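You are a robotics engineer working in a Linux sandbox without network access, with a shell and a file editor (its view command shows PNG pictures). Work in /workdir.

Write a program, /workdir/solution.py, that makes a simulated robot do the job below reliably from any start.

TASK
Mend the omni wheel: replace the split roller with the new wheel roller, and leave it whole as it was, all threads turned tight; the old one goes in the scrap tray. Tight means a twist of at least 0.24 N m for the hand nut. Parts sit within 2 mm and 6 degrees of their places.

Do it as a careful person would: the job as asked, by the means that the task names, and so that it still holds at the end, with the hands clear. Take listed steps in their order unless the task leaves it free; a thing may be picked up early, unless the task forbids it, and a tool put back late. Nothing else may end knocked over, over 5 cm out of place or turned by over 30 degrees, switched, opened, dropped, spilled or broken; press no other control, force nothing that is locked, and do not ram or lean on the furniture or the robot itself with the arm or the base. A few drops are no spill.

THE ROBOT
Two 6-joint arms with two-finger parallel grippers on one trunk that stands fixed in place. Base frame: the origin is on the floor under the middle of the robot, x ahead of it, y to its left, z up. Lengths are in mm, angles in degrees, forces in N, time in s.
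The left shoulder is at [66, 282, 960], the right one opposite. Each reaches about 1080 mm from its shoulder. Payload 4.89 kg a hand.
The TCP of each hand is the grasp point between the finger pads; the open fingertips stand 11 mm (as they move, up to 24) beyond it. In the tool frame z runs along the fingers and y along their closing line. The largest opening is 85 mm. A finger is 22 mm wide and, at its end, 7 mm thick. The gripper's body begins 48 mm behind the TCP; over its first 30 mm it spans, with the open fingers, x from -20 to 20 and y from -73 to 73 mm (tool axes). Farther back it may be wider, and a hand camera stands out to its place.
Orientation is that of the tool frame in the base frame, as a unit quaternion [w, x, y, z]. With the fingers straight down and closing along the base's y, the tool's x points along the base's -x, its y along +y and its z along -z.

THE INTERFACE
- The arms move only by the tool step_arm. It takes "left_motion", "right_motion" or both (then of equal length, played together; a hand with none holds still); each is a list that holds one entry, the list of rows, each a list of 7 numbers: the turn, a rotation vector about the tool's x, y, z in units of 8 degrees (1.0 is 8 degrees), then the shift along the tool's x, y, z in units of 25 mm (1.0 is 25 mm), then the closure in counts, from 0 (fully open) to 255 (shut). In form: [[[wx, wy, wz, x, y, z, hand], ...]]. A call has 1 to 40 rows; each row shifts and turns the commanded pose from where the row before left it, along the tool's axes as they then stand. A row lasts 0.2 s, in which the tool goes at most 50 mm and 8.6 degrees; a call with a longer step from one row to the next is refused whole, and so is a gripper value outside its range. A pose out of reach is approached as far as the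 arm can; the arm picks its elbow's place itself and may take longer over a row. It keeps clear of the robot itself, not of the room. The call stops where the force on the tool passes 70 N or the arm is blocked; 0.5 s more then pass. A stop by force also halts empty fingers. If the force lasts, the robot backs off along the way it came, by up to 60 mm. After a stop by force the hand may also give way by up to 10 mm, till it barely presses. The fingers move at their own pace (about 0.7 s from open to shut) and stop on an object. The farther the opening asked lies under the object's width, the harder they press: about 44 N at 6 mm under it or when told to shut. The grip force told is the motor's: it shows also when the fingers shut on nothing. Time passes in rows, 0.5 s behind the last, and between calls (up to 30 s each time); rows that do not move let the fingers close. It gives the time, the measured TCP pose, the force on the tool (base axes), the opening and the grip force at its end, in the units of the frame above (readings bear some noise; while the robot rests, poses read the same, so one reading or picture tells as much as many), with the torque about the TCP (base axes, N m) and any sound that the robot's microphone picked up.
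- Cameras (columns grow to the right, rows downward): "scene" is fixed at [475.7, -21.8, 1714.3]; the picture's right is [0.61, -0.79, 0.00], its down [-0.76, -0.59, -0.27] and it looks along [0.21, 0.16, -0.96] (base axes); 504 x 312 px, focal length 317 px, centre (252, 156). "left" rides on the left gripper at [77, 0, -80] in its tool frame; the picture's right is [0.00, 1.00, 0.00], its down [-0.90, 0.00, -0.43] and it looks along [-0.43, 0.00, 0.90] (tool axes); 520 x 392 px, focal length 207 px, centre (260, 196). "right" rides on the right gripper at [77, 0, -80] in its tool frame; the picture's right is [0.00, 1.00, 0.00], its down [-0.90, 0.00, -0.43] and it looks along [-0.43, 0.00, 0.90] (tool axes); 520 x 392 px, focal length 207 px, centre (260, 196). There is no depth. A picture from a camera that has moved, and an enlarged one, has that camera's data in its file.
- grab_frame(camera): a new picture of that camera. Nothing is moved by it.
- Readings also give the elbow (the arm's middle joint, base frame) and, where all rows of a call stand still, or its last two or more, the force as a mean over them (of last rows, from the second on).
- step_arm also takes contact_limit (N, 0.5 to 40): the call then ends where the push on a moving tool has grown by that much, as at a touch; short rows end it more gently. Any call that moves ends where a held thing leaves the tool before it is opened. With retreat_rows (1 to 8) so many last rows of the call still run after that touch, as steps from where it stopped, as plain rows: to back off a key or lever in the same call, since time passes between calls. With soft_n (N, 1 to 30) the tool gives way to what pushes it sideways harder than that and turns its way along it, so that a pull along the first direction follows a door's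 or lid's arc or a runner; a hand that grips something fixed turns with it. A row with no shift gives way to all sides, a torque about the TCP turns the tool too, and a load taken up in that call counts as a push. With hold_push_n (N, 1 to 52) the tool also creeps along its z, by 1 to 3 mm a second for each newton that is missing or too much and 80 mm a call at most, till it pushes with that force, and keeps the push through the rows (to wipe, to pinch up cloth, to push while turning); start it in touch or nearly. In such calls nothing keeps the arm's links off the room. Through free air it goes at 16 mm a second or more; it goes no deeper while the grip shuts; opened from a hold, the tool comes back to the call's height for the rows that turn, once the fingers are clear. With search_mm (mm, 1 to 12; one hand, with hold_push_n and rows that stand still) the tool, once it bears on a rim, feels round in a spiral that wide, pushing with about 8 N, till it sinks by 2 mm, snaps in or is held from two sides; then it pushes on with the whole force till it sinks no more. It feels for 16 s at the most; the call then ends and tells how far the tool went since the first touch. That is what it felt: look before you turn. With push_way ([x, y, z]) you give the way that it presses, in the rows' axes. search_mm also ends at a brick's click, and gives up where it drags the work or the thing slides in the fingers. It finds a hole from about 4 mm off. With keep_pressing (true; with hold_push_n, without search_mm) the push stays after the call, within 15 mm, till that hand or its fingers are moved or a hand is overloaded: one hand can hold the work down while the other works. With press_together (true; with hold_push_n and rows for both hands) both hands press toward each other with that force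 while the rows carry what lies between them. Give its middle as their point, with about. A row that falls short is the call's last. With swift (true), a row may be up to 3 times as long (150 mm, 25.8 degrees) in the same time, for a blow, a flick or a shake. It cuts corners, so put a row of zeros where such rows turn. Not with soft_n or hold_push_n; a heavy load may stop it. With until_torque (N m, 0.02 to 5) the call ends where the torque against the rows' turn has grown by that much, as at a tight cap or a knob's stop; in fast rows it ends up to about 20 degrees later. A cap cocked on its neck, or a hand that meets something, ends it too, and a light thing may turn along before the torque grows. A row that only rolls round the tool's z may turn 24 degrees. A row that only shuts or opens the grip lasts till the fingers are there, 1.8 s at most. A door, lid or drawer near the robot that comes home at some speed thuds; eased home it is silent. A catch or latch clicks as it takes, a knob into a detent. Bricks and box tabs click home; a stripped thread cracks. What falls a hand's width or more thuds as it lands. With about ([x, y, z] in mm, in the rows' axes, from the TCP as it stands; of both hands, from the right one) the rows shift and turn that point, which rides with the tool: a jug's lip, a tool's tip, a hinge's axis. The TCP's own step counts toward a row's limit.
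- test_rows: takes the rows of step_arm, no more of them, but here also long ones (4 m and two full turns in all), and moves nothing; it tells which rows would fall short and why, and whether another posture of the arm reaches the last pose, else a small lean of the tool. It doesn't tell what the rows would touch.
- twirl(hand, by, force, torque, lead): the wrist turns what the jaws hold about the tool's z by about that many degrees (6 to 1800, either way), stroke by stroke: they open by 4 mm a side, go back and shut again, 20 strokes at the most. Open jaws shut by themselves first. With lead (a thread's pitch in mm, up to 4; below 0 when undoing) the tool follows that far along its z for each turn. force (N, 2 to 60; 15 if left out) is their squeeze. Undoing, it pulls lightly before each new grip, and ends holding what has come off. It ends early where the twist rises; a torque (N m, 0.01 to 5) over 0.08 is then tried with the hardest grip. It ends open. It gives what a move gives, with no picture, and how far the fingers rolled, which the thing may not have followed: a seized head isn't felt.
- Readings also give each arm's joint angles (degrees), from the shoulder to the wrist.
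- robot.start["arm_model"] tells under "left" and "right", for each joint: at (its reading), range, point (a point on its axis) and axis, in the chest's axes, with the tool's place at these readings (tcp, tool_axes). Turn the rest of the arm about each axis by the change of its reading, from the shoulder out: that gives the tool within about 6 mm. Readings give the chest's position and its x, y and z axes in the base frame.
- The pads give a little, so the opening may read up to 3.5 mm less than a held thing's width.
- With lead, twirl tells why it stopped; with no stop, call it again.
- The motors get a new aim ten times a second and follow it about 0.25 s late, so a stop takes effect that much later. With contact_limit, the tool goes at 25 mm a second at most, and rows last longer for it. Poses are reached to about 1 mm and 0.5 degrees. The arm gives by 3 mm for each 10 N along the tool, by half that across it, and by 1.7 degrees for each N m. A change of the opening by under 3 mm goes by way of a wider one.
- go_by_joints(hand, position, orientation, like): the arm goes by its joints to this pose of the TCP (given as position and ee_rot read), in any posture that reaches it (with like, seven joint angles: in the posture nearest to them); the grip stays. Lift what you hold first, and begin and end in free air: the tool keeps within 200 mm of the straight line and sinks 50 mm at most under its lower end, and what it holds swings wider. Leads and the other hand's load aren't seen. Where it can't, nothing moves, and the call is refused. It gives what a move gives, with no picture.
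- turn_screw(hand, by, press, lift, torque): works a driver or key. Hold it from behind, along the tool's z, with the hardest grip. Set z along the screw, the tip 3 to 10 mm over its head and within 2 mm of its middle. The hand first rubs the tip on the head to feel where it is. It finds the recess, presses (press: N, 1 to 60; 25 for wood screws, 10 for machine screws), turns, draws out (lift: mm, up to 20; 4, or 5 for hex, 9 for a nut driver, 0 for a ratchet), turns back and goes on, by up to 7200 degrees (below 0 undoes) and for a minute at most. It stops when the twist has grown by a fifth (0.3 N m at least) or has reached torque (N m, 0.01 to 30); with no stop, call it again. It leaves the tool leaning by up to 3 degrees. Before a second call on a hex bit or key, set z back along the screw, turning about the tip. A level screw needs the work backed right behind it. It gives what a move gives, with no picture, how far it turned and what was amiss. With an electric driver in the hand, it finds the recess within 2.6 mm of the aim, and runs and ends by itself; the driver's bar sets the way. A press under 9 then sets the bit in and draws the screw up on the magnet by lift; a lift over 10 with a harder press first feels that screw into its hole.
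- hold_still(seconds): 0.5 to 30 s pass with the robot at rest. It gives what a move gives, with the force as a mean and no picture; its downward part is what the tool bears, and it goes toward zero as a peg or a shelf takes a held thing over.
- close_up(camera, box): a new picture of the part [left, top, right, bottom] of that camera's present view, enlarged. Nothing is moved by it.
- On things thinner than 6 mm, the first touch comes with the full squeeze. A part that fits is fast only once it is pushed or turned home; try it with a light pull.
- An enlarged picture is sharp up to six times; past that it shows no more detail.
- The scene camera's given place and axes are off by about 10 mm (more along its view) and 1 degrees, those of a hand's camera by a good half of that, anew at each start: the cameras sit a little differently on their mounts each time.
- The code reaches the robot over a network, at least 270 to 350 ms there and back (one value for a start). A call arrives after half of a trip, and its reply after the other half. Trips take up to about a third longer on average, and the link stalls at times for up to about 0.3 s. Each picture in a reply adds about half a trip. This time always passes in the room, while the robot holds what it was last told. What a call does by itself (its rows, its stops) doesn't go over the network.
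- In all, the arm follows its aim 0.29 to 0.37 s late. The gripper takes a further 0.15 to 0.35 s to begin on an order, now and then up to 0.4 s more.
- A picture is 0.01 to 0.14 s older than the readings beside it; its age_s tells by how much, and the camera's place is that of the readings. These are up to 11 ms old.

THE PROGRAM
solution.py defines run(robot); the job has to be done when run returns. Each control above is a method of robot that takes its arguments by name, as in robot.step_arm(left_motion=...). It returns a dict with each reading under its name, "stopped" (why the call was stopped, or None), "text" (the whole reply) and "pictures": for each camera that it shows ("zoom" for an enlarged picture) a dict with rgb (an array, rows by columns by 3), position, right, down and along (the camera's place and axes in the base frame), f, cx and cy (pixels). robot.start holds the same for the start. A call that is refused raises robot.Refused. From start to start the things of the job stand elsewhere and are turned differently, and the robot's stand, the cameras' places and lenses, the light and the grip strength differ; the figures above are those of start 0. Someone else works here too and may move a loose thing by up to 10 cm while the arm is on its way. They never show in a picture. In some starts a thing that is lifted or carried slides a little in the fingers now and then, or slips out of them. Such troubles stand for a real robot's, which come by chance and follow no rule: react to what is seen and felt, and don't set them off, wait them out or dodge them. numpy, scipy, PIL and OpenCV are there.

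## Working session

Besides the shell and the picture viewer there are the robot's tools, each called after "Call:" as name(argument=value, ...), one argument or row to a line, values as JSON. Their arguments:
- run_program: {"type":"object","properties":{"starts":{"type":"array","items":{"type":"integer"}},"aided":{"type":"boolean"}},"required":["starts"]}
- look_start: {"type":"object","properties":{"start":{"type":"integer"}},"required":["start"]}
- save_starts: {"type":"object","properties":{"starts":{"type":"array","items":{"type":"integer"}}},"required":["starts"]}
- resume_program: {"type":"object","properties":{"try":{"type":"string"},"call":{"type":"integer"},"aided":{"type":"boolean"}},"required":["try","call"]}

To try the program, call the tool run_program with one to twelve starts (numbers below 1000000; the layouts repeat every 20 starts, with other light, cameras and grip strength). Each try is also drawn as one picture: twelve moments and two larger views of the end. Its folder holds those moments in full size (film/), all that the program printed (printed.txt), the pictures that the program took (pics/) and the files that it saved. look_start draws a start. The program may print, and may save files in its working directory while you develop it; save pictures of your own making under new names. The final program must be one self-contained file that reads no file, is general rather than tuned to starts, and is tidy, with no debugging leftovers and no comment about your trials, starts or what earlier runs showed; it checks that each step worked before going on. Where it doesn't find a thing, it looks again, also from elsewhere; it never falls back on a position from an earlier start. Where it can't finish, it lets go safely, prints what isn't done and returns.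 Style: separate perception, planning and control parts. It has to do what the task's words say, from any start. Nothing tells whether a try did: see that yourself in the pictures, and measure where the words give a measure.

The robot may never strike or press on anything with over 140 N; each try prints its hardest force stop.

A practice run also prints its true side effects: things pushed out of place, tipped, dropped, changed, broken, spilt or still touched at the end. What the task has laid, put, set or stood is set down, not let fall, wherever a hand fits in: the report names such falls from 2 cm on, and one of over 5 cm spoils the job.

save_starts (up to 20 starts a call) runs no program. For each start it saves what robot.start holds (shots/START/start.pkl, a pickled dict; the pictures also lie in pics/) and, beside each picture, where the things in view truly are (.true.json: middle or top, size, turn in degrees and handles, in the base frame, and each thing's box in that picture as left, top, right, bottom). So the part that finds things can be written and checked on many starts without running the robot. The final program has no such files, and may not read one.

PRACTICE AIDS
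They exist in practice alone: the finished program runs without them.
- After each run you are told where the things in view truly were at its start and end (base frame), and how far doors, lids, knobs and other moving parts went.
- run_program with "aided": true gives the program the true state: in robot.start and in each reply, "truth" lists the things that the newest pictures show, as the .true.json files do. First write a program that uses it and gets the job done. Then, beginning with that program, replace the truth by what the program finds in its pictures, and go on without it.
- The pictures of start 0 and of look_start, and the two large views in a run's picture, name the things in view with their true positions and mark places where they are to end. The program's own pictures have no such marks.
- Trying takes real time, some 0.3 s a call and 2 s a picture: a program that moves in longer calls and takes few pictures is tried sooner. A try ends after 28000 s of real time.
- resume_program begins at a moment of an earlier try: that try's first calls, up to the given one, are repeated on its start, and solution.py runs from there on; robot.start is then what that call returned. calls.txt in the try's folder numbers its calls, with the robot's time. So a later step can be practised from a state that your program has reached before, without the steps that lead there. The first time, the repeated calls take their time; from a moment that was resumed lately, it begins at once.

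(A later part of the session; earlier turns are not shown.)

View /workdir/runs/018_start13/film.png

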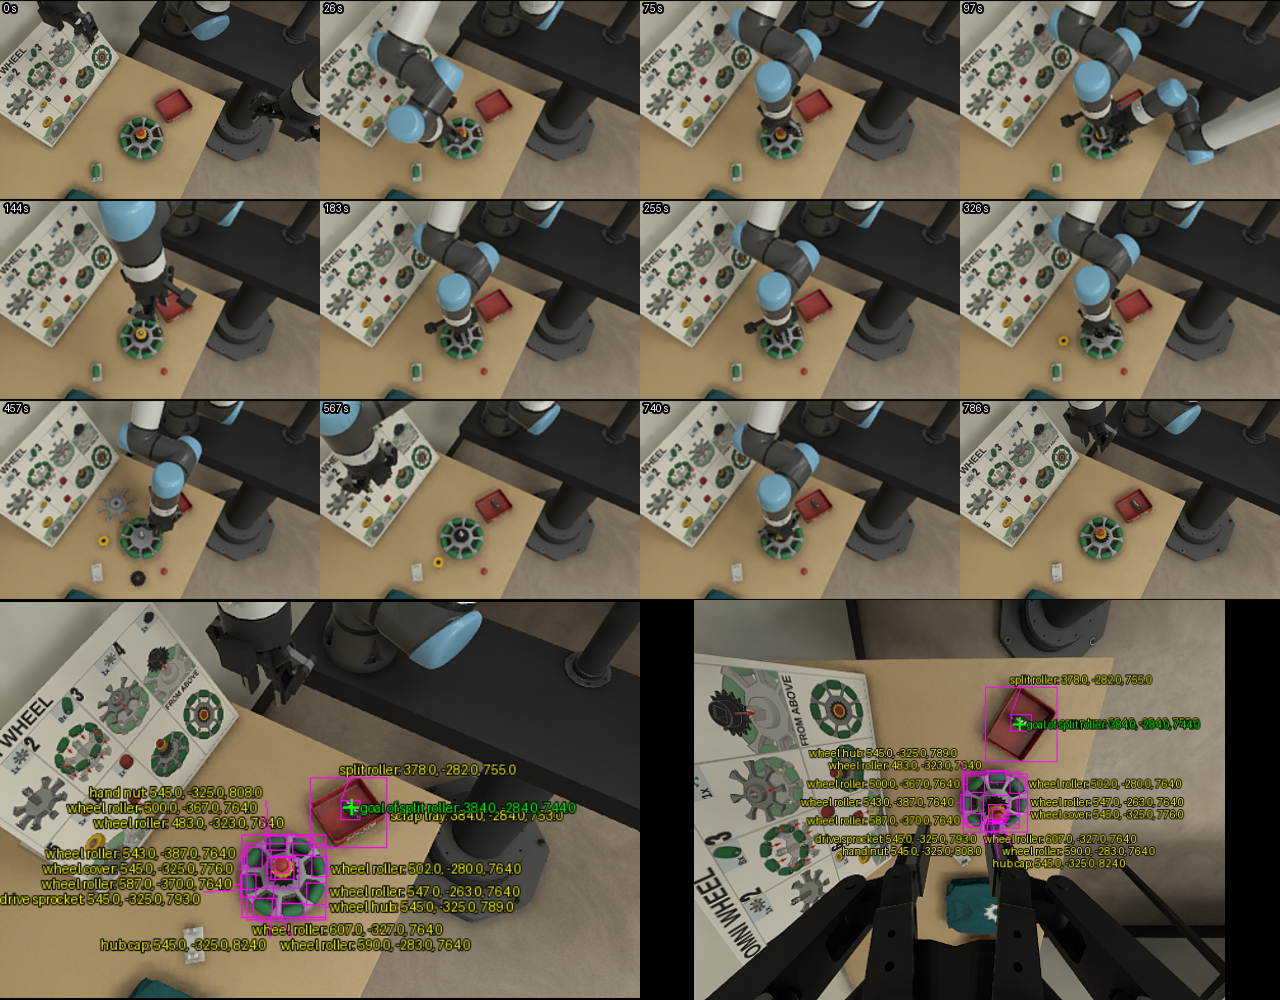

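```bash
cd /workdir && cat > lg.py <<'EOF'
import sys,re
# lg.py run_dir from to [level]   level 0: only events, 1: no settle rows, 2: all
d=sys.argv[1]; a,b=int(sys.argv[2]),int(sys.argv[3]); lev=int(sys.argv[4]) if len(sys.argv)>4 else 1
for l in open(f'runs/{d}/log.txt'):
    m=re.match(r'\s*(\d+)\s+([\d.]+) (.*)',l)
    if not m: print(l.rstrip()[:200]); continue
    n=int(m[1]); s=m[3].strip()
    if not a<=n<=b: continue
    if lev<2:
        if re.match(r'[<>] (overlook|pick_out|measure_hub|look_at_wheel|regrip_nut|free_spot|let_go|choose_spots|grasp|lift_clear|take|tray_view)',s) or s.startswith('< bring') or s.startswith(('> turn_nut','> lower')): continue
        if s.startswith('< match_part'): s=re.sub(r'\(\(\[.*\) bench','',s)
        if s.startswith('.') and "'hold_push_n': 1}" in s and 'STOP' not in s and 'heard' not in s: continue
    if lev<1:
        if s.startswith('.') and 'STOP' not in s and 'heard' not in s: continue
        if s.startswith(('< match_part','< turn_nut','> bring','< measure_wheel')) or (s.startswith('@') and 'TRUE' not in s): continue
    s=re.sub(r", 'push_way': \[[^\]]*\]",'',s).replace("'hold_push_n': ",'push').replace("the commanded pose now lies on the row's line, as far along as the tool got",'')
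    s=re.sub(r' +',' ',s); s=re.sub(r' \[\d+\.\ds\]','',s)
    print(n,m[2],s[:190])
EOF
python lg.py 018_start13 150 400
```

```text
150 361.7 . r7 g100 p=[ 545.2 -324.8 842.1] y-4.4 F=[-0.2 -0.2 0.9] Tz=0.0 w=52.1
151 364.4 . r9 g100 {'contact_limit': 5} p=[ 544.8 -323.8 801.9] y-4.4 F=[ 0.1 -0.2 -0.1] Tz=0.0 w=52.1
154 368.6 . r1 g255 p=[ 544.5 -324.4 801.2] y-4.4 F=[ 0.4 -0.5 0. ] Tz=0.0 w=39.5
155 375.7 . r31 g255 {push6} p=[ 544.1 -324.4 860.2] y-4.4 F=[ 0.7 -0.6 0. ] Tz=-0.04 w=39.5
155 375.7 > set_down [ 472.75 -472.17 741.36] cover
155 375.7 > bring cover <[ 472.75 -472.17 741.36] y114.8 t0.0> 22
156 379.4 . r14 g255 p=[ 472.5 -471.7 795.3] y-26.1 F=[ 0.4 -0.1 -0.3] Tz=0.05 w=39.5
157 379.4 @ view 33 [ 472.49 -471.52 767.46] 84.65 TRUE wheel cover [473.0, -472.0, 770.0] y160.0 t0
157 379.4 < measure_held view33 cover <[ 472.49 -471.52 762.46] y114.6 t0.1> => <[ 472.65 -471.72 762.46] y114.7 t0.1>
158 384.5 . r18 g255 {push4} p=[ 473.6 -472.1 774.1] y-26.1 F=[ 0.7 -0.5 1.8] Tz=0.01 w=39.5
158 384.5 < lower => -0.10
159 386.2 . r4 g255 {push1} p=[ 473.4 -472.1 774.1] y-26.1 F=[ 0.5 0.3 -0.1] Tz=0.0 w=39.5
160 388.3 . r1 g100 p=[ 473.4 -472.1 774.1] y-26.1 F=[-0.3 1. -0.3] Tz=0.02 w=52.4
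160 388.3 > locate cover
161 390.5 . r7 g100 p=[ 472.9 -472.3 815.7] y-25.5 F=[-0.3 -0.1 0.4] Tz=-0.02 w=52.4
162 390.5 @ view 34 [ 473.75 -472.12 741.36] 98.65 TRUE wheel cover [474.0, -472.0, 749.0] y160.0 t0
162 390.5 < match_part (view34) cover [ 473.75 -472.12 741.36] 22 1.00 => (0.88, <[ 473.1 -471.77 741.36] y24.0 t0.0>)
162 390.5 < measure_part view34 cover <[ 473.75 -472.12 741.36] y114.7 t0.0> 22 => <[ 473.04 -472.1 741.36] y114.8 t0.0>
162 390.5 > shift split roller scrap
163 394.4 . r11 g169 p=[ 541.6 -323.5 881.7] y-4.5 F=[-0.6 -0.3 -0.2] Tz=0.03 w=29.3
164 394.4 @ view 35 [ 544.49 -324.23 773.36] 88 TRUE wheel hub [545.0, -325.0, 789.0] y-179.0 t0
165 398.7 . r14 g169 p=[ 500.4 -282.2 827.5] y46.2 F=[ 0.3 -0.4 -1.3] Tz=-0.02 w=29.3
166 401.2 . r8 g169 {'contact_limit': 5} p=[ 499.9 -281.4 787.3] y46.2 F=[-0.7 1.1 -0.1] Tz=0.03 w=29.3
168 403.8 . r1 g255 p=[ 500.1 -281.5 786.5] y46.2 F=[ 0.7 -1. 0.7] Tz=0.0 w=21.3
169 407.6 . r15 g255 {push6} p=[ 500.2 -281.2 815.7] y46.2 F=[0.6 1.4 0.1] Tz=-0.01 w=21.3
169 407.6 > scrap split roller
170 410.9 . r12 g255 p=[ 351.7 -286.3 850.1] y0.7 F=[ 0.4 -0.7 -0.3] Tz=-0.03 w=21.3
171 410.9 @ view 36 [ 386.68 -284.73 741.36] 130 TRUE scrap tray [384.0, -285.0, 753.0] y150.0 t0
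171 410.9 < match_part (view36) scrap tray [ 386.68 -284.73 741.36] 60 2.00 => (0.71, <[ 377.62 -281.79 741.36] y156.0 t0.0>)
171 410.9 > bring split roller <[ 377.62 -281.79 756.36] y-114.0 t0.0> 30
172 415.4 . r15 g255 p=[ 377.6 -281.3 807.4] y66.0 F=[-0.5 0.4 -1.5] Tz=-0.02 w=21.3
173 415.4 @ view 37 [ 377.52 -281.3 786.26] 33.29 TRUE split roller [378.0, -281.0, 785.0] y-114.0 t14
173 415.4 < measure_held view37 split roller <[ 377.52 -281.3 786.26] y-113.9 t0.2> => <[ 377.95 -281.32 786.27] y-115.1 t0.2>
174 421.5 . r23 g255 {push4} p=[ 377. -281.7 779.1] y67.0 F=[ 1. -0.1 -0.4] Tz=0.0 w=21.3
175 423.6 . r6 g255 {push4} p=[ 377.8 -281.5 777. ] y67.0 F=[-0.1 -0.9 3.3] Tz=0.0 w=21.3
175 423.6 < lower => -0.50
176 425.3 . r4 g255 {push1} p=[ 377.8 -281.5 777.1] y67.0 F=[-0.8 -0.5 0.3] Tz=-0.02 w=21.3
177 427.4 . r1 g169 p=[ 377.4 -281.3 775.9] y67.0 F=[ 0.7 -0.3 0.1] Tz=-0.01 w=28.7
177 427.4 > scrap_in_tray
178 431.6 . r17 g169 p=[ 342.5 -282.7 851.2] y1.0 F=[0. 0.4 0.2] Tz=0.0 w=28.7
179 431.6 @ view 38 [ 377.62 -281.79 741.36] 130 TRUE scrap tray [384.0, -284.0, 753.0] y150.0 t0
179 431.6 < match_part (view38) scrap tray [ 377.62 -281.79 741.36] 60 2.00 => (0.77, <[ 378.56 -282.86 741.36] y144.0 t0.0>)
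179 431.6 < match_part (view38) split roller [ 378.56 -282.86 756.36] 45 1.00 => (0.62, <[ 380.26 -280.15 756.36] y72.0 t0.0>)
179 431.6 < scrap_in_tray => True
179 431.6 > shift new roller fit_roller
179 431.6 > locate new roller
180 436.4 . r16 g169 p=[ 711.2 -397.7 821. ] y36.0 F=[-0.5 1. -0.5] Tz=0.02 w=28.7
181 436.4 @ view 39 [ 710.95 -397.96 758.36] 47.29 TRUE wheel roller [711.0, -401.0, 757.0] y-143.0 t15
181 436.4 < match_part (view39) new roller [ 710.95 -397.96 758.36] 22 1.00 => (0.97, <[ 712.66 -399.25 758.36] y36.0 t0.0>)
181 436.4 < measure_part view39 new roller <[ 710.95 -397.96 758.36] y36.0 t0.0> 22 => <[ 711.27 -400.63 758.36] y36.7 t0.0>
182 439.3 . r7 g169 p=[ 711.2 -400.2 822.2] y36.5 F=[-0.7 0.6 -0.1] Tz=0.0 w=28.7
183 442.0 . r9 g169 {'contact_limit': 5} p=[ 711.6 -401. 780.6] y37.0 F=[ 0. 0.5 -0.5] Tz=0.0 w=28.7
187 446.7 . r1 g255 p=[ 710.9 -400.3 779.4] y36.7 F=[0.1 0.6 0.8] Tz=-0.01 w=21.2
188 449.2 . r8 g255 {push6} p=[ 710.8 -400.2 797.9] y36.7 F=[-0.3 0.2 -0.4] Tz=0.01 w=21.2
188 449.2 > fit_roller new roller
188 449.2 > bring new roller <[ 500.07 -281.43 765.36] y46.2 t0.0> 28.00
189 453.9 . r19 g255 p=[ 499.7 -281.9 815.1] y46.5 F=[-0.2 0. 0.3] Tz=0.0 w=21.2
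190 453.9 @ view 40 [ 500.18 -282.19 794.07] 33.29 TRUE wheel roller [500.0, -282.0, 792.0] y-134.0 t15
190 453.9 < measure_held view40 new roller <[ 500.18 -282.19 794.07] y46.5 t0.2> => <[ 499.24 -282.4 794.96] y46.6 t5.5>
191 456.8 . r7 g255 p=[ 498.7 -280.8 813.4] y45.8 F=[-0.6 -0.3 -0.2] Tz=0.06 w=21.2
192 456.8 @ view 41 [ 500.18 -281.56 793.32] 33.29 TRUE wheel roller [501.0, -281.0, 791.0] y-134.0 t19
192 456.8 < measure_held view41 new roller <[ 500.18 -281.56 793.32] y46.0 t0.2> => <[ 500.06 -281.6 793.31] y45.9 t0.2>
193 456.8 @ view 42 [ 526.79 -307.03 768.36] 75 TRUE wheel hub [545.0, -325.0, 789.0] y-179.0 t0
194 465.4 . r33 g255 {push2.5} p=[ 498.7 -280.7 796.7] y46.3 F=[ 0.9 -0.6 2.4] Tz=-0.01 w=21.2
194 465.4 < lower => 11.25
195 468.3 . r10 g255 {push6} p=[ 498.8 -280. 817.2] y46.3 F=[0.6 0.3 0.2] Tz=0.0 w=21.2
195 468.3 > bring new roller <[ 499.32 -282.16 765.36] y46.2 t0.0> 28.00
196 470.6 . r7 g255 p=[ 498.4 -282. 813.7] y46.3 F=[ 0.3 -0.4 -1.2] Tz=-0.02 w=21.2
197 470.6 @ view 43 [ 499.76 -282.8 793.61] 33.29 TRUE wheel roller [501.0, -282.0, 791.0] y-134.0 t19
197 470.6 < measure_held view43 new roller <[ 499.76 -282.8 793.61] y46.4 t0.2> => <[ 500.03 -283. 793.61] y46.5 t0.2>
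198 470.6 @ view 44 [ 526.73 -307.04 768.36] 75 TRUE wheel hub [545.0, -325.0, 789.0] y-179.0 t0
199 479.4 . r34 g255 {push2.5} p=[ 497.7 -280.8 788.3] y45.8 F=[ 0.4 -0.7 0.8] Tz=0.01 w=21.2
200 481.9 . r8 g255 {push2.5} p=[ 498.3 -280.6 787.5] y45.4 F=[-0.4 -0.7 3.1] Tz=-0.01 w=21.2
200 481.9 < lower => 2.05
201 483.6 . r4 g255 {push1} p=[ 498.3 -280.6 787.7] y45.3 F=[ 0.3 -0.3 1. ] Tz=-0.01 w=21.2
202 485.1 . r1 g169 p=[ 498.3 -280.5 786.5] y45.3 F=[-0.2 0.7 -0.7] Tz=0.01 w=28.9
202 485.1 > confirm new roller
203 488.7 . r14 g169 p=[ 541.9 -324.4 880.6] y-4.5 F=[0.4 0.1 0.5] Tz=0.03 w=28.9
204 488.7 @ view 45 [ 545.02 -324.35 773.36] 88 TRUE wheel hub [545.0, -325.0, 789.0] y-179.0 t0
205 488.7 @ view 46 [ 500.38 -280.74 765.36] 39.29 TRUE wheel roller [501.0, -281.0, 764.0] y-134.0 t15
205 488.7 < match_part (view46) new roller [ 500.38 -280.74 765.36] 6 1.00 => (0.96, <[ 500.09 -280.04 765.36] y48.0 t0.0>)
205 488.7 < measure_part view46 new roller <[ 500.38 -280.74 765.36] y-134.4 t0.0> 6 => <[ 500.46 -280.65 765.37] y-134.3 t0.0>
205 488.7 > shift cover fit_on_square
205 488.7 > locate cover
206 493.6 . r11 g100 p=[ 474.5 -470.8 817.2] y-25.7 F=[ 0.3 0.2 -0.6] Tz=-0.01 w=52.1
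207 493.6 @ view 47 [ 473.04 -472.1 741.36] 98.65 TRUE wheel cover [474.0, -472.0, 749.0] y160.0 t0
207 493.6 < match_part (view47) cover [ 473.04 -472.1 741.36] 22 1.00 => (0.89, <[ 473.39 -471.75 741.36] y24.0 t0.0>)
207 493.6 < measure_part view47 cover <[ 473.04 -472.1 741.36] y114.8 t0.0> 22 => <[ 473.15 -472.03 741.35] y114.8 t0.0>
208 496.7 . r7 g100 p=[ 472.9 -472.7 815.4] y-25.7 F=[ 0.8 -0.9 0. ] Tz=0.01 w=52.1
209 499.4 . r9 g100 {'contact_limit': 5} p=[ 472.1 -473. 773.9] y-25.7 F=[ 0. -0.1 -0.4] Tz=0.0 w=52.1
213 504.7 . r1 g255 p=[ 473.3 -472.2 773.5] y-25.7 F=[ 0.5 -0.6 0.5] Tz=-0.01 w=39.5
214 507.2 . r8 g255 {push6} p=[ 473. -472.2 787.7] y-25.7 F=[ 0.1 0.3 -0.7] Tz=0.01 w=39.5
214 507.2 > fit_on_square cover
214 507.2 > slide_on cover <[ 544.7 -324.1 768.36] y135.6 t0.0> 2.50
214 507.2 > bring cover <[ 544.7 -324.1 768.36] y135.6 t0.0> 65.00
215 510.9 . r14 g255 p=[ 545. -323.9 866.3] y-5.0 F=[-0.7 -0.1 -0.8] Tz=0.0 w=39.5
216 510.9 @ view 48 [ 544.76 -323.74 839.15] 84.65 TRUE wheel cover [546.0, -324.0, 842.0] y-179.0 t0
216 510.9 < measure_held view48 cover <[ 544.76 -323.74 834.15] y135.4 t0.1> => <[ 545.03 -324.07 834.15] y135.5 t0.1>
217 518.8 . r32 g255 {push6} p=[ 544.8 -324.8 800.7] y-5.0 F=[-0.8 -1.3 4.6] Tz=0.04 w=39.5
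217 518.8 < lower => 0.19
217 518.8 < slide_on => True
218 520.4 . r4 g255 {push1} p=[ 544.2 -325.1 800.7] y-5.2 F=[1. 0.8 0.9] Tz=-0.01 w=39.5
219 521.9 . r1 g100 p=[ 544.2 -325.1 800.7] y-5.2 F=[ 0.1 0.1 -0.4] Tz=-0.04 w=52.7
219 521.9 > confirm cover
220 524.4 . r8 g100 p=[ 542.7 -323.1 879.1] y-4.0 F=[-0.3 0.8 0.1] Tz=0.02 w=52.7
221 524.4 @ view 49 [ 544.7 -324.1 773.36] 88 TRUE wheel cover [545.0, -325.0, 776.0] y-179.0 t0
222 524.4 @ view 50 [ 544.32 -324.8 773.36] 90.65 TRUE wheel cover [545.0, -325.0, 776.0] y-179.0 t0
222 524.4 < match_part (view50) cover [ 544.32 -324.8 768.36] 6 1.00 => (0.94, <[ 544.67 -324.45 768.36] y0.0 t0.0>)
222 524.4 < measure_part view50 cover <[ 544.32 -324.8 768.36] y135.6 t0.0> 6 => <[ 544.26 -324.8 768.36] y135.6 t0.0>
222 524.4 > shift sprocket fit_on_square
222 524.4 > locate sprocket
223 529.0 . r10 g130 p=[ 665.2 -272.7 814.9] y1.4 F=[ 0.1 0.8 -0.3] Tz=0.0 w=42.5
224 529.0 @ view 51 [ 664.34 -272.2 741.36] 56.00 TRUE drive sprocket [665.0, -273.0, 748.0] y-173.0 t0
224 529.0 < match_part (view51) sprocket [ 664.34 -272.2 741.36] 22 1.00 => (0.89, <[ 663.34 -273.2 741.36] y0.0 t0.0>)
224 529.0 < measure_part view51 sprocket <[ 664.34 -272.2 741.36] y141.8 t0.0> 22 => <[ 664.52 -272.23 741.36] y141.8 t0.0>
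225 531.9 . r7 g130 p=[ 664.1 -272.4 812.8] y1.4 F=[-0.2 0.2 -0.5] Tz=-0.02 w=42.5
226 534.6 . r9 g130 {'contact_limit': 5} p=[ 664.6 -272.6 773. ] y1.4 F=[-0.1 0.9 1.2] Tz=0.01 w=42.5
230 539.4 . r1 g255 p=[ 665.1 -271.9 772. ] y1.4 F=[-0.1 0.1 0.4] Tz=-0.02 w=29.7
231 541.9 . r8 g255 {push6} p=[ 665.2 -271.9 789.6] y1.4 F=[ 0.2 -0.2 0.1] Tz=0.0 w=29.7
231 541.9 > fit_on_square sprocket
231 541.9 > slide_on sprocket <[ 544.32 -324.8 786.36] y135.6 t0.0> 2.50
231 541.9 > bring sprocket <[ 544.32 -324.8 786.36] y135.6 t0.0> 47.00
232 545.4 . r13 g255 p=[ 543.1 -324.5 863.5] y-4.8 F=[ 0.1 -0.1 -0.9] Tz=-0.01 w=29.7
233 545.4 @ view 52 [ 542.56 -324.7 834.86] 42.00 TRUE drive sprocket [542.0, -325.0, 839.0] y-179.0 t0
233 545.4 < measure_held view52 sprocket <[ 542.56 -324.7 832.86] y135.6 t0.2> => <[ 542.46 -324.44 832.86] y135.6 t0.2>
234 551.7 . r24 g255 {push6} p=[ 545.3 -324.8 816.9] y-4.8 F=[-1. 0.3 6.4] Tz=-0.01 w=29.7
234 551.7 < lower => -0.11
234 551.7 < slide_on => True
235 553.4 . r4 g255 {push1} p=[ 545.2 -324.6 816.9] y-4.8 F=[ 0.7 0.2 -0.6] Tz=-0.02 w=29.7
236 554.9 . r1 g130 p=[ 545.2 -324.6 816.9] y-4.8 F=[ 0.1 0.2 -0.3] Tz=-0.05 w=41.8
236 554.9 > confirm sprocket
237 557.3 . r8 g130 p=[ 540.6 -324.4 880.3] y-4.8 F=[0.3 1.1 0.3] Tz=-0.01 w=41.8
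238 557.3 @ view 53 [ 544.32 -324.8 773.36] 88 TRUE wheel cover [545.0, -325.0, 776.0] y-179.0 t0
239 557.3 @ view 54 [ 544.22 -324.53 788.36] 48.00 TRUE wheel hub [545.0, -325.0, 789.0] y-179.0 t0
239 557.3 < match_part (view54) sprocket [ 544.22 -324.53 786.36] 6 1.00 => (0.62, <[ 544.22 -324.53 786.36] y0.0 t0.0>)
239 557.3 < measure_part view54 sprocket <[ 544.22 -324.53 786.36] y135.7 t0.0> 6 => <[ 544.3 -324.34 786.36] y135.7 t0.0>
239 557.3 > shift hand nut fit_nut
239 557.3 > locate hand nut
240 561.8 . r10 g112 p=[ 612.2 -436.5 809.6] y-15.2 F=[0. 0.1 0.7] Tz=0.05 w=48.0
241 561.8 @ view 55 [ 612.5 -436.95 741.36] 45.85 TRUE wheel roller [589.0, -368.0, 764.0] y46.0 t15
241 561.8 < match_part (view55) hand nut [ 612.5 -436.95 741.36] 22 1.00 => (0.00, <[ 610.65 -458.8 741.36] y0.0 t0.0>)
241 561.8 < measure_part view55 hand nut <[ 612.5 -436.95 741.36] y-30.6 t0.0> 22 => None
241 561.8 > search hand nut [ 612.5 -436.95 741.36]
242 566.8 . r18 g112 p=[ 597.2 -498.9 1101.4] y74.1 F=[-0.2 0.1 -0.1] Tz=0.01 w=48.0
243 566.8 @ view 56
244 573.7 . r28 g112 p=[ 629.6 -375. 1102.3] y-105.7 F=[-0.2 0.1 -0.2] Tz=-0.02 w=48.0
245 573.7 @ view 57
245 573.7 < match_part (view56, view57) hand nut [ 612.5 -436.95 741.36] 330 2.50 => (0.66, <[ 650.15 -354.3 741.36] y0.0 t0.0>)
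245 573.7 < search => <[ 650.15 -354.3 741.36] y0.0 t0.0>
246 579.0 . r19 g112 p=[ 649. -353.9 810.8] y-15.1 F=[ 0.2 -1. -0.8] Tz=-0.01 w=48.0
247 579.0 @ view 58 [ 650.15 -354.3 741.36] 45.85 TRUE hand nut [651.0, -354.0, 747.0] y-90.0 t0
247 579.0 < match_part (view58) hand nut [ 650.15 -354.3 741.36] 22 1.00 => (0.83, <[ 652.3 -354.15 741.36] y0.0 t0.0>)
247 579.0 < measure_part view58 hand nut <[ 650.15 -354.3 741.36] y0.0 t0.0> 22 => <[ 650.83 -353.34 741.36] y-0.6 t0.0>
248 581.9 . r7 g112 p=[ 649.8 -353.6 809.8] y-15.6 F=[0.1 0.2 0.7] Tz=-0.01 w=48.0
249 584.6 . r9 g112 {'contact_limit': 5} p=[ 652.1 -353.4 768.6] y-15.5 F=[-0.2 -0.7 0.5] Tz=-0.02 w=48.0
253 590.1 . r1 g255 p=[ 651.1 -354. 767.7] y-15.6 F=[0.6 0.3 1.3] Tz=0.0 w=34.8
254 592.7 . r8 g255 {push6} p=[ 650.3 -353.6 784.5] y-15.6 F=[0.2 0.8 0. ] Tz=-0.01 w=34.8
254 592.7 > fit_nut hand nut
254 592.7 > slide_on hand nut <[ 544.22 -324.53 802.36] y10.6 t0.0> 13.50
254 592.7 > bring hand nut <[ 544.22 -324.53 802.36] y10.6 t0.0> 31.00
255 596.2 . r13 g255 p=[ 545. -325. 860.3] y-4.2 F=[ 0.2 0.6 -0.6] Tz=-0.02 w=34.8
256 596.2 @ view 59 [ 544.66 -324.51 842.96] 31.85 TRUE hand nut [545.0, -325.0, 840.0] y-79.0 t0
256 596.2 < measure_held view59 hand nut <[ 544.66 -324.51 833.96] y10.8 t0.3> => <[ 545.12 -324.68 833.96] y10.7 t0.3>
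257 601.1 . r17 g255 {push6} p=[ 544.7 -325. 839.1] y-4.2 F=[1.8 1.2 4.3] Tz=0.02 w=34.8
257 601.1 < lower => 10.39
257 601.1 < slide_on => True
258 602.8 . r4 g255 {push1} p=[ 544.7 -325. 839.1] y-4.2 F=[2.2 2.1 2.2] Tz=-0.02 w=34.8
259 604.3 . r1 g112 p=[ 544.6 -325. 838.3] y-4.2 F=[ 0.4 -0.4 0.1] Tz=0.02 w=48.1
260 606.6 . r7 g112 p=[ 544.8 -324.9 838.4] y-214.4 F=[0.4 0. 0.4] Tz=0.01 w=48.1
263 611.0 . r1 g255 p=[ 544.8 -324.7 838.7] y-214.1 F=[ 0.8 -0.3 0.1] Tz=-0.01 w=34.8
264 617.1 . r26 g255 {push4, 'until_torque': 0.15} p=[ 544.9 -325. 837.5] y-154.5 F=[-0.5 -0.7 1.8] Tz=0.04 w=34.8
264 617.1 < turn_nut => -1.20
265 618.8 . r4 g255 {push1} p=[ 544.9 -325. 837.5] y-154.3 F=[0.9 0.4 0.7] Tz=-0.05 w=34.8
266 620.3 . r1 g112 p=[ 544.9 -325. 837.5] y-154.3 F=[-0.5 0.2 0.4] Tz=0.0 w=48.0
267 624.2 . r14 g112 p=[ 544.3 -324.9 837.4] y-214.2 F=[0.3 0. 0.1] Tz=-0.01 w=48.0
269 626.9 . r1 g255 p=[ 544.3 -324.6 837.5] y-214.4 F=[0.3 0.6 0.3] Tz=-0.02 w=34.6
270 633.0 . r26 g255 {push4, 'until_torque': 0.15} p=[ 544.1 -324.7 836. ] y-154.8 F=[ 1.1 -3.3 4.4] Tz=0.0 w=34.6
270 633.0 < turn_nut => -1.50
271 634.7 . r4 g255 {push1} p=[ 544.1 -324.7 836. ] y-154.7 F=[-0.1 -1.1 2.1] Tz=0.03 w=34.6
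272 636.2 . r1 g112 p=[ 544.2 -325.1 834.9] y-154.7 F=[-0.3 0. -0.6] Tz=-0.02 w=47.6
273 639.9 . r14 g112 p=[ 544.2 -324.9 835.1] y-214.6 F=[-0.5 0.8 0.2] Tz=0.0 w=47.6
275 642.7 . r1 g255 p=[ 544.5 -324.3 836.5] y-214.9 F=[-0.2 -0.4 -0.2] Tz=0.0 w=35.0
276 648.8 . r26 g255 {push4, 'until_torque': 0.15} p=[ 544.6 -324.8 835. ] y-155.3 F=[-0.4 -1.5 3.7] Tz=0.03 w=35.0
276 648.8 < turn_nut => -1.50
277 650.5 . r4 g255 {push1} p=[ 544.6 -324.8 835. ] y-155.2 F=[-0.2 0.4 0.2] Tz=-0.04 w=35.0
278 652.0 . r1 g112 p=[ 544.6 -324.8 835. ] y-155.2 F=[-0.9 -0.1 -0.4] Tz=0.01 w=48.0
279 655.6 . r14 g112 p=[ 544.7 -324.5 835. ] y-214.9 F=[-0.6 -0.2 -0.6] Tz=0.01 w=48.0
283 661.2 . r1 g255 p=[ 544.9 -324.5 834.7] y-215.2 F=[ 0. 0.4 -0.4] Tz=0.0 w=35.2
284 667.3 . r26 g255 {push4, 'until_torque': 0.15} p=[ 544.9 -325. 833.4] y-155.6 F=[-0.3 0.1 2.6] Tz=0.05 w=35.2
284 667.3 < turn_nut => -1.30
285 669.0 . r4 g255 {push1} p=[ 544.9 -325. 833.4] y-155.4 F=[1.4 0.3 0.8] Tz=-0.01 w=35.2
286 671.0 . r1 g112 p=[ 544.9 -324.9 833.4] y-155.4 F=[ 0.9 -0.1 -0.2] Tz=-0.01 w=47.6
287 674.8 . r14 g112 p=[ 544.2 -325.4 832.9] y-215.0 F=[0.8 0.3 0. ] Tz=-0.01 w=47.6
289 677.5 . r1 g255 p=[ 544.2 -324.3 834.2] y-216.0 F=[-0.1 0.5 0.4] Tz=-0.02 w=34.7
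290 683.6 . r26 g255 {push4, 'until_torque': 0.15} p=[ 544.1 -324.6 832.8] y-156.3 F=[ 0.1 -3.1 5.5] Tz=0.02 w=34.7
290 683.6 < turn_nut => -1.40
291 685.3 . r4 g255 {push1} p=[ 544.2 -324.9 832.7] y-156.1 F=[-0.9 -1.4 2.7] Tz=0.0 w=34.7
292 686.8 . r1 g112 p=[ 544. -324.9 832.4] y-156.2 F=[-1. 0.9 -0.6] Tz=-0.03 w=48.2
293 690.5 . r14 g112 p=[ 544.4 -324.2 831.9] y-216.0 F=[-0.2 -0.3 0.3] Tz=0.0 w=48.2
295 693.3 . r1 g255 p=[ 544.4 -324.2 832. ] y-216.5 F=[0.7 0.6 1.2] Tz=-0.01 w=34.9
296 699.3 . r26 g255 {push4, 'until_torque': 0.15} p=[ 544.3 -324.9 830.7] y-156.5 F=[-0.9 -0.1 3. ] Tz=0.06 w=34.9
296 699.3 < turn_nut => -1.30
297 701.0 . r4 g255 {push1} p=[ 544.3 -324.9 830.7] y-156.5 F=[-0.2 -0.4 1.2] Tz=-0.02 w=34.9
298 702.5 . r1 g112 p=[ 544.3 -324.9 830.7] y-156.5 F=[-0.1 -1.3 0.2] Tz=0.04 w=48.1
299 706.2 . r14 g112 p=[ 544.1 -325. 829.6] y-216.4 F=[ 0.3 0.2 -1.3] Tz=-0.05 w=48.1
303 711.7 . r1 g255 p=[ 544.1 -324.1 830.3] y-216.6 F=[ 0.6 -0.1 0. ] Tz=-0.01 w=34.9
304 717.8 . r26 g255 {push4, 'until_torque': 0.15} p=[ 544. -325.1 828.8] y-156.3 F=[-0.2 0. 5. ] Tz=0.02 w=34.9
304 717.8 < turn_nut => -1.50
305 719.5 . r4 g255 {push1} p=[ 544. -325.1 828.8] y-156.3 F=[-0.6 -1.2 -0.4] Tz=-0.04 w=34.9
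306 721.0 . r1 g112 p=[ 544. -324.9 827.7] y-156.3 F=[0.5 1.2 0.1] Tz=-0.03 w=47.9
307 724.7 . r14 g112 p=[ 544.1 -324.8 828.2] y-216.4 F=[ 0. -0.2 -0.8] Tz=0.02 w=47.9
311 729.5 . r1 g255 p=[ 543.7 -324. 829.3] y-216.4 F=[0.9 1.3 0.1] Tz=-0.01 w=34.9
312 731.8 . r26 g255 {push4, 'until_torque': 0.15} p=[ 545.3 -323.6 829.2] y73.9 F=[0.7 0.7 0.5] Tz=-0.21 w=34.9 STOP stopped in row 8 (right hand): the torque grew by the amount asked; the commanded 
312 731.8 < turn_nut => -0.10
312 731.8 > tighten
313 733.0 . r2 g255 p=[ 545.4 -323.6 829.1] y72.3 F=[ 0.5 -1.8 -0.4] Tz=0.0 w=34.9
313 733.0 < turn_nut => -0.10
314 734.3 . r2 g255 p=[ 545.6 -323.5 829.1] y69.6 F=[ 0.1 0.1 -0.1] Tz=0.05 w=34.9
314 734.3 < turn_nut => 0.00
315 735.6 . r2 g255 p=[ 545.6 -323.5 829.1] y68.0 F=[ 0.5 -0.3 1. ] Tz=0.33 w=34.9
315 735.6 < turn_nut => 0.00
316 736.9 . r2 g255 p=[ 545.7 -323.6 829.1] y65.5 F=[ 2.9 1.7 -0.1] Tz=0.37 w=34.9
316 736.9 < turn_nut => 0.00
317 738.2 . r2 g255 p=[ 545.6 -323.6 829.1] y63.0 F=[ 4. 0.9 -0.5] Tz=0.48 w=34.9
317 738.2 < turn_nut => 0.00
318 739.5 . r2 g255 p=[ 545.5 -323.8 829.2] y60.5 F=[ 2.4 1.6 -0.6] Tz=0.49 w=34.9
318 739.5 < turn_nut => 0.10
318 739.5 < tighten => True
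319 741.2 . r4 g255 {push1} p=[ 545.7 -323.7 829.1] y60.3 F=[ 0. -0.6 3.1] Tz=0.37 w=34.9
320 742.7 . r1 g112 p=[ 545.7 -323.5 827.9] y59.7 F=[0.1 0. 0. ] Tz=0.01 w=48.2
320 742.7 > confirm hand nut
321 746.4 . r14 g112 p=[ 541.6 -324.2 880.2] y-4.6 F=[ 0.9 0.1 -0.2] Tz=-0.01 w=48.2
322 746.4 @ view 60 [ 544.22 -324.53 773.36] 88 TRUE wheel cover [545.0, -325.0, 776.0] y178.0 t0
323 746.4 @ view 61 [ 544.67 -324.28 811.36] 37.85 TRUE hand nut [545.0, -325.0, 808.0] y-103.0 t0
323 746.4 < match_part (view61) hand nut [ 544.67 -324.28 802.36] 6 1.00 => (0.75, <[ 544.82 -324.13 802.36] y0.0 t0.0>)
323 746.4 < measure_part view61 hand nut <[ 544.67 -324.28 802.36] y133.0 t0.0> 6 => <[ 544.98 -324.48 802.36] y137.0 t0.0>
323 746.4 > shift hub cap fit_cap
323 746.4 > locate hub cap
324 751.1 . r10 g148 p=[ 604. -208. 809.1] y8.1 F=[ 0.4 0.3 -0.4] Tz=0.02 w=35.9
325 751.1 @ view 62 [ 605.09 -207.97 741.36] 39.00 TRUE hub cap [606.0, -208.0, 747.0] y55.0 t0
325 751.1 < match_part (view62) hub cap [ 605.09 -207.97 741.36] 22 1.00 => (0.88, <[ 607.09 -206.97 741.36] y0.0 t0.0>)
325 751.1 < measure_part view62 hub cap <[ 605.09 -207.97 741.36] y7.6 t0.0> 22 => <[ 604.98 -207.99 741.36] y7.6 t0.0>
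326 753.9 . r7 g148 p=[ 605.3 -208.3 810.2] y8.1 F=[-0.6 -0.4 0.4] Tz=-0.02 w=35.9
327 756.6 . r9 g148 {'contact_limit': 5} p=[ 605.1 -207. 768.9] y8.1 F=[ 0.1 -0.4 0.8] Tz=0.03 w=35.9
329 759.4 . r1 g255 p=[ 605.3 -208.1 767.2] y8.1 F=[ 0.6 -0.5 0.1] Tz=-0.01 w=21.9
330 761.9 . r8 g255 {push6} p=[ 605.1 -208. 785.5] y8.1 F=[ 0.6 -0.3 -0.5] Tz=-0.01 w=21.9
330 761.9 > fit_cap hub cap
330 761.9 > bring hub cap <[ 544.67 -324.28 817.86] y-5.0 t0.0> 15.50
331 765.6 . r14 g255 p=[ 545.3 -324.9 859.9] y-4.5 F=[ 0.5 -0.8 0.3] Tz=0.01 w=21.9
332 765.6 @ view 63 [ 544.95 -324.76 841.06] 25.00 TRUE hub cap [546.0, -325.0, 840.0] y43.0 t0
332 765.6 < measure_held view63 hub cap <[ 544.95 -324.76 834.06] y-5.1 t0.1> => <[ 544.61 -324.73 834.07] y-5.6 t0.1>
333 770.1 . r15 g255 {push4} p=[ 545.2 -324.6 844.9] y-4.0 F=[0.2 0.8 3.8] Tz=-0.03 w=21.9
333 770.1 < lower => 1.20
334 772.8 . r9 g255 {push20} p=[ 544.9 -324.9 843.9] y-4.0 F=[-5.3 -0.8 20.4] Tz=-0.01 w=21.9 heard: snap
335 774.4 . r4 g255 {push1} p=[ 544.8 -324.7 844. ] y-4.0 F=[ 1.5 -2.6 -0.4] Tz=0.01 w=21.9
336 776.1 . r1 g148 p=[ 544.9 -324.7 842.8] y-4.0 F=[ 0.3 -0.3 -0.1] Tz=-0.03 w=35.9
336 776.1 > confirm hub cap
337 778.4 . r7 g148 p=[ 542.2 -324.7 880.8] y-4.6 F=[-0.8 -0.4 0.3] Tz=0.01 w=35.9
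338 778.4 @ view 64 [ 544.67 -324.28 773.36] 88 TRUE wheel cover [545.0, -325.0, 776.0] y178.0 t0
339 778.4 @ view 65 [ 544.41 -324.28 824.86] 31.00 TRUE hub cap [545.0, -325.0, 824.0] y43.0 t0
339 778.4 < match_part (view65) hub cap [ 544.41 -324.28 817.86] 6 1.00 => (0.92, <[ 547.41 -324.28 817.86] y0.0 t0.0>)
339 778.4 < measure_part view65 hub cap <[ 544.41 -324.28 817.86] y133.0 t0.0> 6 => <[ 544.47 -324.51 817.86] y133.0 t0.0>
339 778.4 > final_check
340 781.8 . r7 g148 p=[ 541.8 -323.6 879.8] y-4.1 F=[ 0. -0.3 0.8] Tz=0.01 w=35.9
341 781.8 @ view 66 [ 544.41 -324.28 773.36] 88 TRUE wheel cover [545.0, -325.0, 776.0] y178.0 t0
341 781.8 < green_shares (view66) <[ 544.19 -324.34 768.36] y133.0 t0.0> => [1. 1. 1. 1. 0. 1. 0.07 1. ]
341 781.8 !! final_check Failure a roller is missing from the wheel
341 781.8 > withdraw
341 781.8 > let_wheel_go
342 785.6 . r12 g148 p=[ 419.1 -399.2 1094.8] y-0.2 F=[ 1. -0.5 0.1] Tz=-0.01 w=35.9
```

```bash
cd /workdir && ls -l --time-style=full-iso solution.py runs/018_start*/{log.txt,v001.pkl,film.png} | awk '{print $7,$9}'; for s in 1 6; do echo == $s; python lg.py 018_start$s 0 400 0 | grep -E "held|lower|STOP|!!|calib|heard|tighten|None" ; done; grep -h "calibrate" runs/018_start*/log.txt | sed 's/.*=>//'
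```

```text
00:00:00.000000000 runs/018_start1/film.png
20:22:51.441366845 runs/018_start1/log.txt
19:56:26.978539058 runs/018_start1/v001.pkl
00:00:00.000000000 runs/018_start13/film.png
20:21:45.053148130 runs/018_start13/log.txt
19:56:27.346441913 runs/018_start13/v001.pkl
00:00:00.000000000 runs/018_start6/film.png
20:22:39.561431042 runs/018_start6/log.txt
19:56:27.428815609 runs/018_start6/v001.pkl
19:55:19.438848632 solution.py
== 1
20 36.2 < calibrate (view3, view4, view5, view6, view7, view8, view9) (<[689.7 12.63 766.84] y0.6 t0.0>, <[689.14 12.4 766.83] y0.5 t0.0>, <[684.88 10.78 767.14] y0.5 t0.0>, <[682.56 13.49 768.02] y
48 108.2 . l7 g255 {push14} p=[686.7 14.3 879.3] y-134.7 F=[ 0.5 -0.6 0.1] Tz=0.01 w=22.1 heard: pop
50 111.5 . r3 g64 p=[677.4 4.8 799.2] y44.8 F=[-0.8 0.3 0.1] Tz=-0.03 w=64.1 STOP stopped in row 3 (right hand): the held thing left the tool; the commanded pose is now the measured one
54 123.8 < measure_held view17 hub cap <[821.73 91.28 760.25] y-59.3 t0.3> => <[821.52 91.45 760.25] y-54.0 t0.3>
55 129.1 < lower => -0.20
128 297.5 < measure_held view23 hand nut <[491.61 -38.22 760.55] y-49.6 t0.2> => <[492.35 -38.88 760.55] y-50.0 t0.2>
129 302.7 < lower => -0.30
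148 347.7 < measure_held view28 sprocket <[546.08 30.34 761.95] y178.8 t0.4> => <[546.28 29.7 761.95] y178.8 t0.4>
149 353.2 < lower => 0.20
166 398.4 < measure_held view33 cover <[723.28 174.05 759.95] y-165.0 t0.2> => <[723.48 174.05 759.95] y-164.9 t0.2>
167 403.5 < lower => -0.40
182 435.3 < measure_held view37 split roller <[ 595.1 -120.39 785.75] y-77.6 t0.2> => <[ 594.86 -120.19 785.75] y-77.4 t0.2>
183 441.8 < lower => -0.50
198 475.3 < measure_held view40 new roller <[624.57 12.76 791.85] y-87.9 t0.2> => <[624.15 12.43 791.85] y-88.1 t0.2>
200 484.5 < lower => -0.00
214 513.2 < measure_held view45 cover <[685.17 15.2 832.95] y-178.1 t0.1> => <[684.91 15.19 832.94] y-178.0 t0.1>
215 521.4 < lower => 0.39
229 547.5 < measure_held view49 sprocket <[688.16 12.96 832.85] y-178.0 t0.2> => <[688.06 12.39 832.85] y-177.9 t0.2>
230 554.0 < lower => -0.21
244 581.4 < measure_held view53 hand nut <[685.67 15.17 834.25] y-37.2 t0.4> => <[685.49 15.16 834.25] y-37.5 t0.4>
245 586.7 < lower => 10.20
303 727.8 . l26 g255 {push4, 'until_torque': 0.15} p=[686.3 14.8 826.5] y53.5 F=[-0.1 -0.4 1. ] Tz=-0.28 w=34.6 STOP stopped in row 9 (left hand): the torque grew by the amount asked; the commanded po
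303 727.8 > tighten
308 734.8 < tighten => True
324 764.3 < measure_held view57 hub cap <[684.59 13.51 829.45] y-67.4 t0.4> => <[684.66 13.22 829.45] y-81.7 t0.4>
325 768.8 < lower => 1.30
326 771.6 . l9 g255 {push20} p=[686.1 14. 842.5] y-8.4 F=[-6. 1.1 20.4] Tz=0.04 w=22.2 heard: snap
== 6
20 36.9 < calibrate (view3, view4, view5, view6, view7, view8, view9) (<[551.23 78.21 781.68] y-0.1 t0.0>, <[551.17 78.43 781.77] y-0.2 t0.0>, <[538.04 78.31 781.96] y-0.2 t0.0>, <[540.34 85.54 783.
44 104.7 . l7 g255 {push14} p=[544. 84.6 878.1] y-135.0 F=[ 0.1 0. -0.1] Tz=-0.05 w=22.3 heard: pop
46 108.1 . r3 g64 p=[535.3 75.9 799.9] y45.1 F=[ 0.5 -0.5 0.7] Tz=-0.01 w=64.4 STOP stopped in row 3 (right hand): the held thing left the tool; the commanded pose is now the measured one
50 120.7 < measure_held view17 hub cap <[515.79 212.64 761.8 ] y-54.2 t0.1> => <[515.16 213.28 761.8 ] y-53.1 t0.1>
51 125.9 < lower => -0.00
122 291.8 < measure_held view23 hand nut <[656.44 153.46 762. ] y-27.2 t0.1> => <[656.49 154.03 761.98] y-28.0 t0.1>
123 297.0 < lower => 0.28
142 342.2 < measure_held view28 sprocket <[664.11 34.24 762.1 ] y-178.8 t0.0> => <[663.65 33.92 762.1 ] y-179.0 t0.0>
143 347.4 < lower => -0.10
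160 392.9 < measure_held view33 cover <[532.77 -78.67 761.5 ] y167.9 t0.2> => <[532.75 -78.86 761.49] y167.8 t0.2>
161 398.3 < lower => -0.01
178 432.3 < measure_held view37 split roller <[376.25 0.85 784.61] y-66.0 t0.3> => <[376.39 0.4 784.6 ] y-65.9 t0.3>
179 438.5 < lower => -0.61
196 474.4 < measure_held view41 new roller <[483.88 82.95 792.6 ] y-88.0 t0.2> => <[484.72 83.01 792.59] y-88.1 t0.2>
198 483.2 < lower => -0.11
214 514.4 < measure_held view46 cover <[544.07 85.7 832.19] y-179.1 t0.4> => <[544.32 86.15 832.17] y-179.4 t0.4>
215 522.2 < lower => -0.03
222 533.0 < measure_part view49 sprocket <[663.81 33.72 740.1 ] y-179.3 t0.0> 22 => None
235 566.8 < measure_held view53 sprocket <[544.21 85.12 831.4 ] y1.1 t0.0> => <[544.47 85.22 831.4 ] y0.8 t0.0>
237 575.5 < lower => -0.01
251 601.5 < measure_held view57 hand nut <[543.77 86.1 832.09] y-37.0 t0.3> => <[543.86 86.5 832.08] y-37.2 t0.3>
252 606.5 < lower => 10.48
306 743.3 . l26 g255 {push4, 'until_torque': 0.15} p=[544.9 85.4 828.3] y55.5 F=[1. 0.1 0.8] Tz=-0.29 w=35.0 STOP stopped in row 8 (left hand): the torque grew by the amount asked; the commanded pose 
306 743.3 > tighten
311 750.3 < tighten => True
327 780.2 < measure_held view61 hub cap <[543.29 85.05 830.6 ] y-66.6 t0.2> => <[543.34 85.95 830.6 ] y-67.3 t0.2>
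328 784.4 < lower => 1.50
329 787.2 . l9 g255 {push20} p=[544.3 84.8 842.2] y-21.1 F=[-8. 1.8 20.5] Tz=0.02 w=22.1 heard: snap
 ([ 0.85  0.58  1.54 -0.56  0.23  0.43], <[685.95  14.08 766.75] y0.1 t0.0>, 0.93) [0.2s]
 ([  1.79   1.13 -12.43   0.02  -0.41   0.11], <[ 544.86 -324.45  768.36] y0.0 t0.0>, 0.92) [0.2s]
 ([ 1.05 -0.16 17.27 -0.62  0.09  0.02], <[544.43  85.39 767.1 ] y-0.2 t0.0>, 0.93) [0.2s]
```

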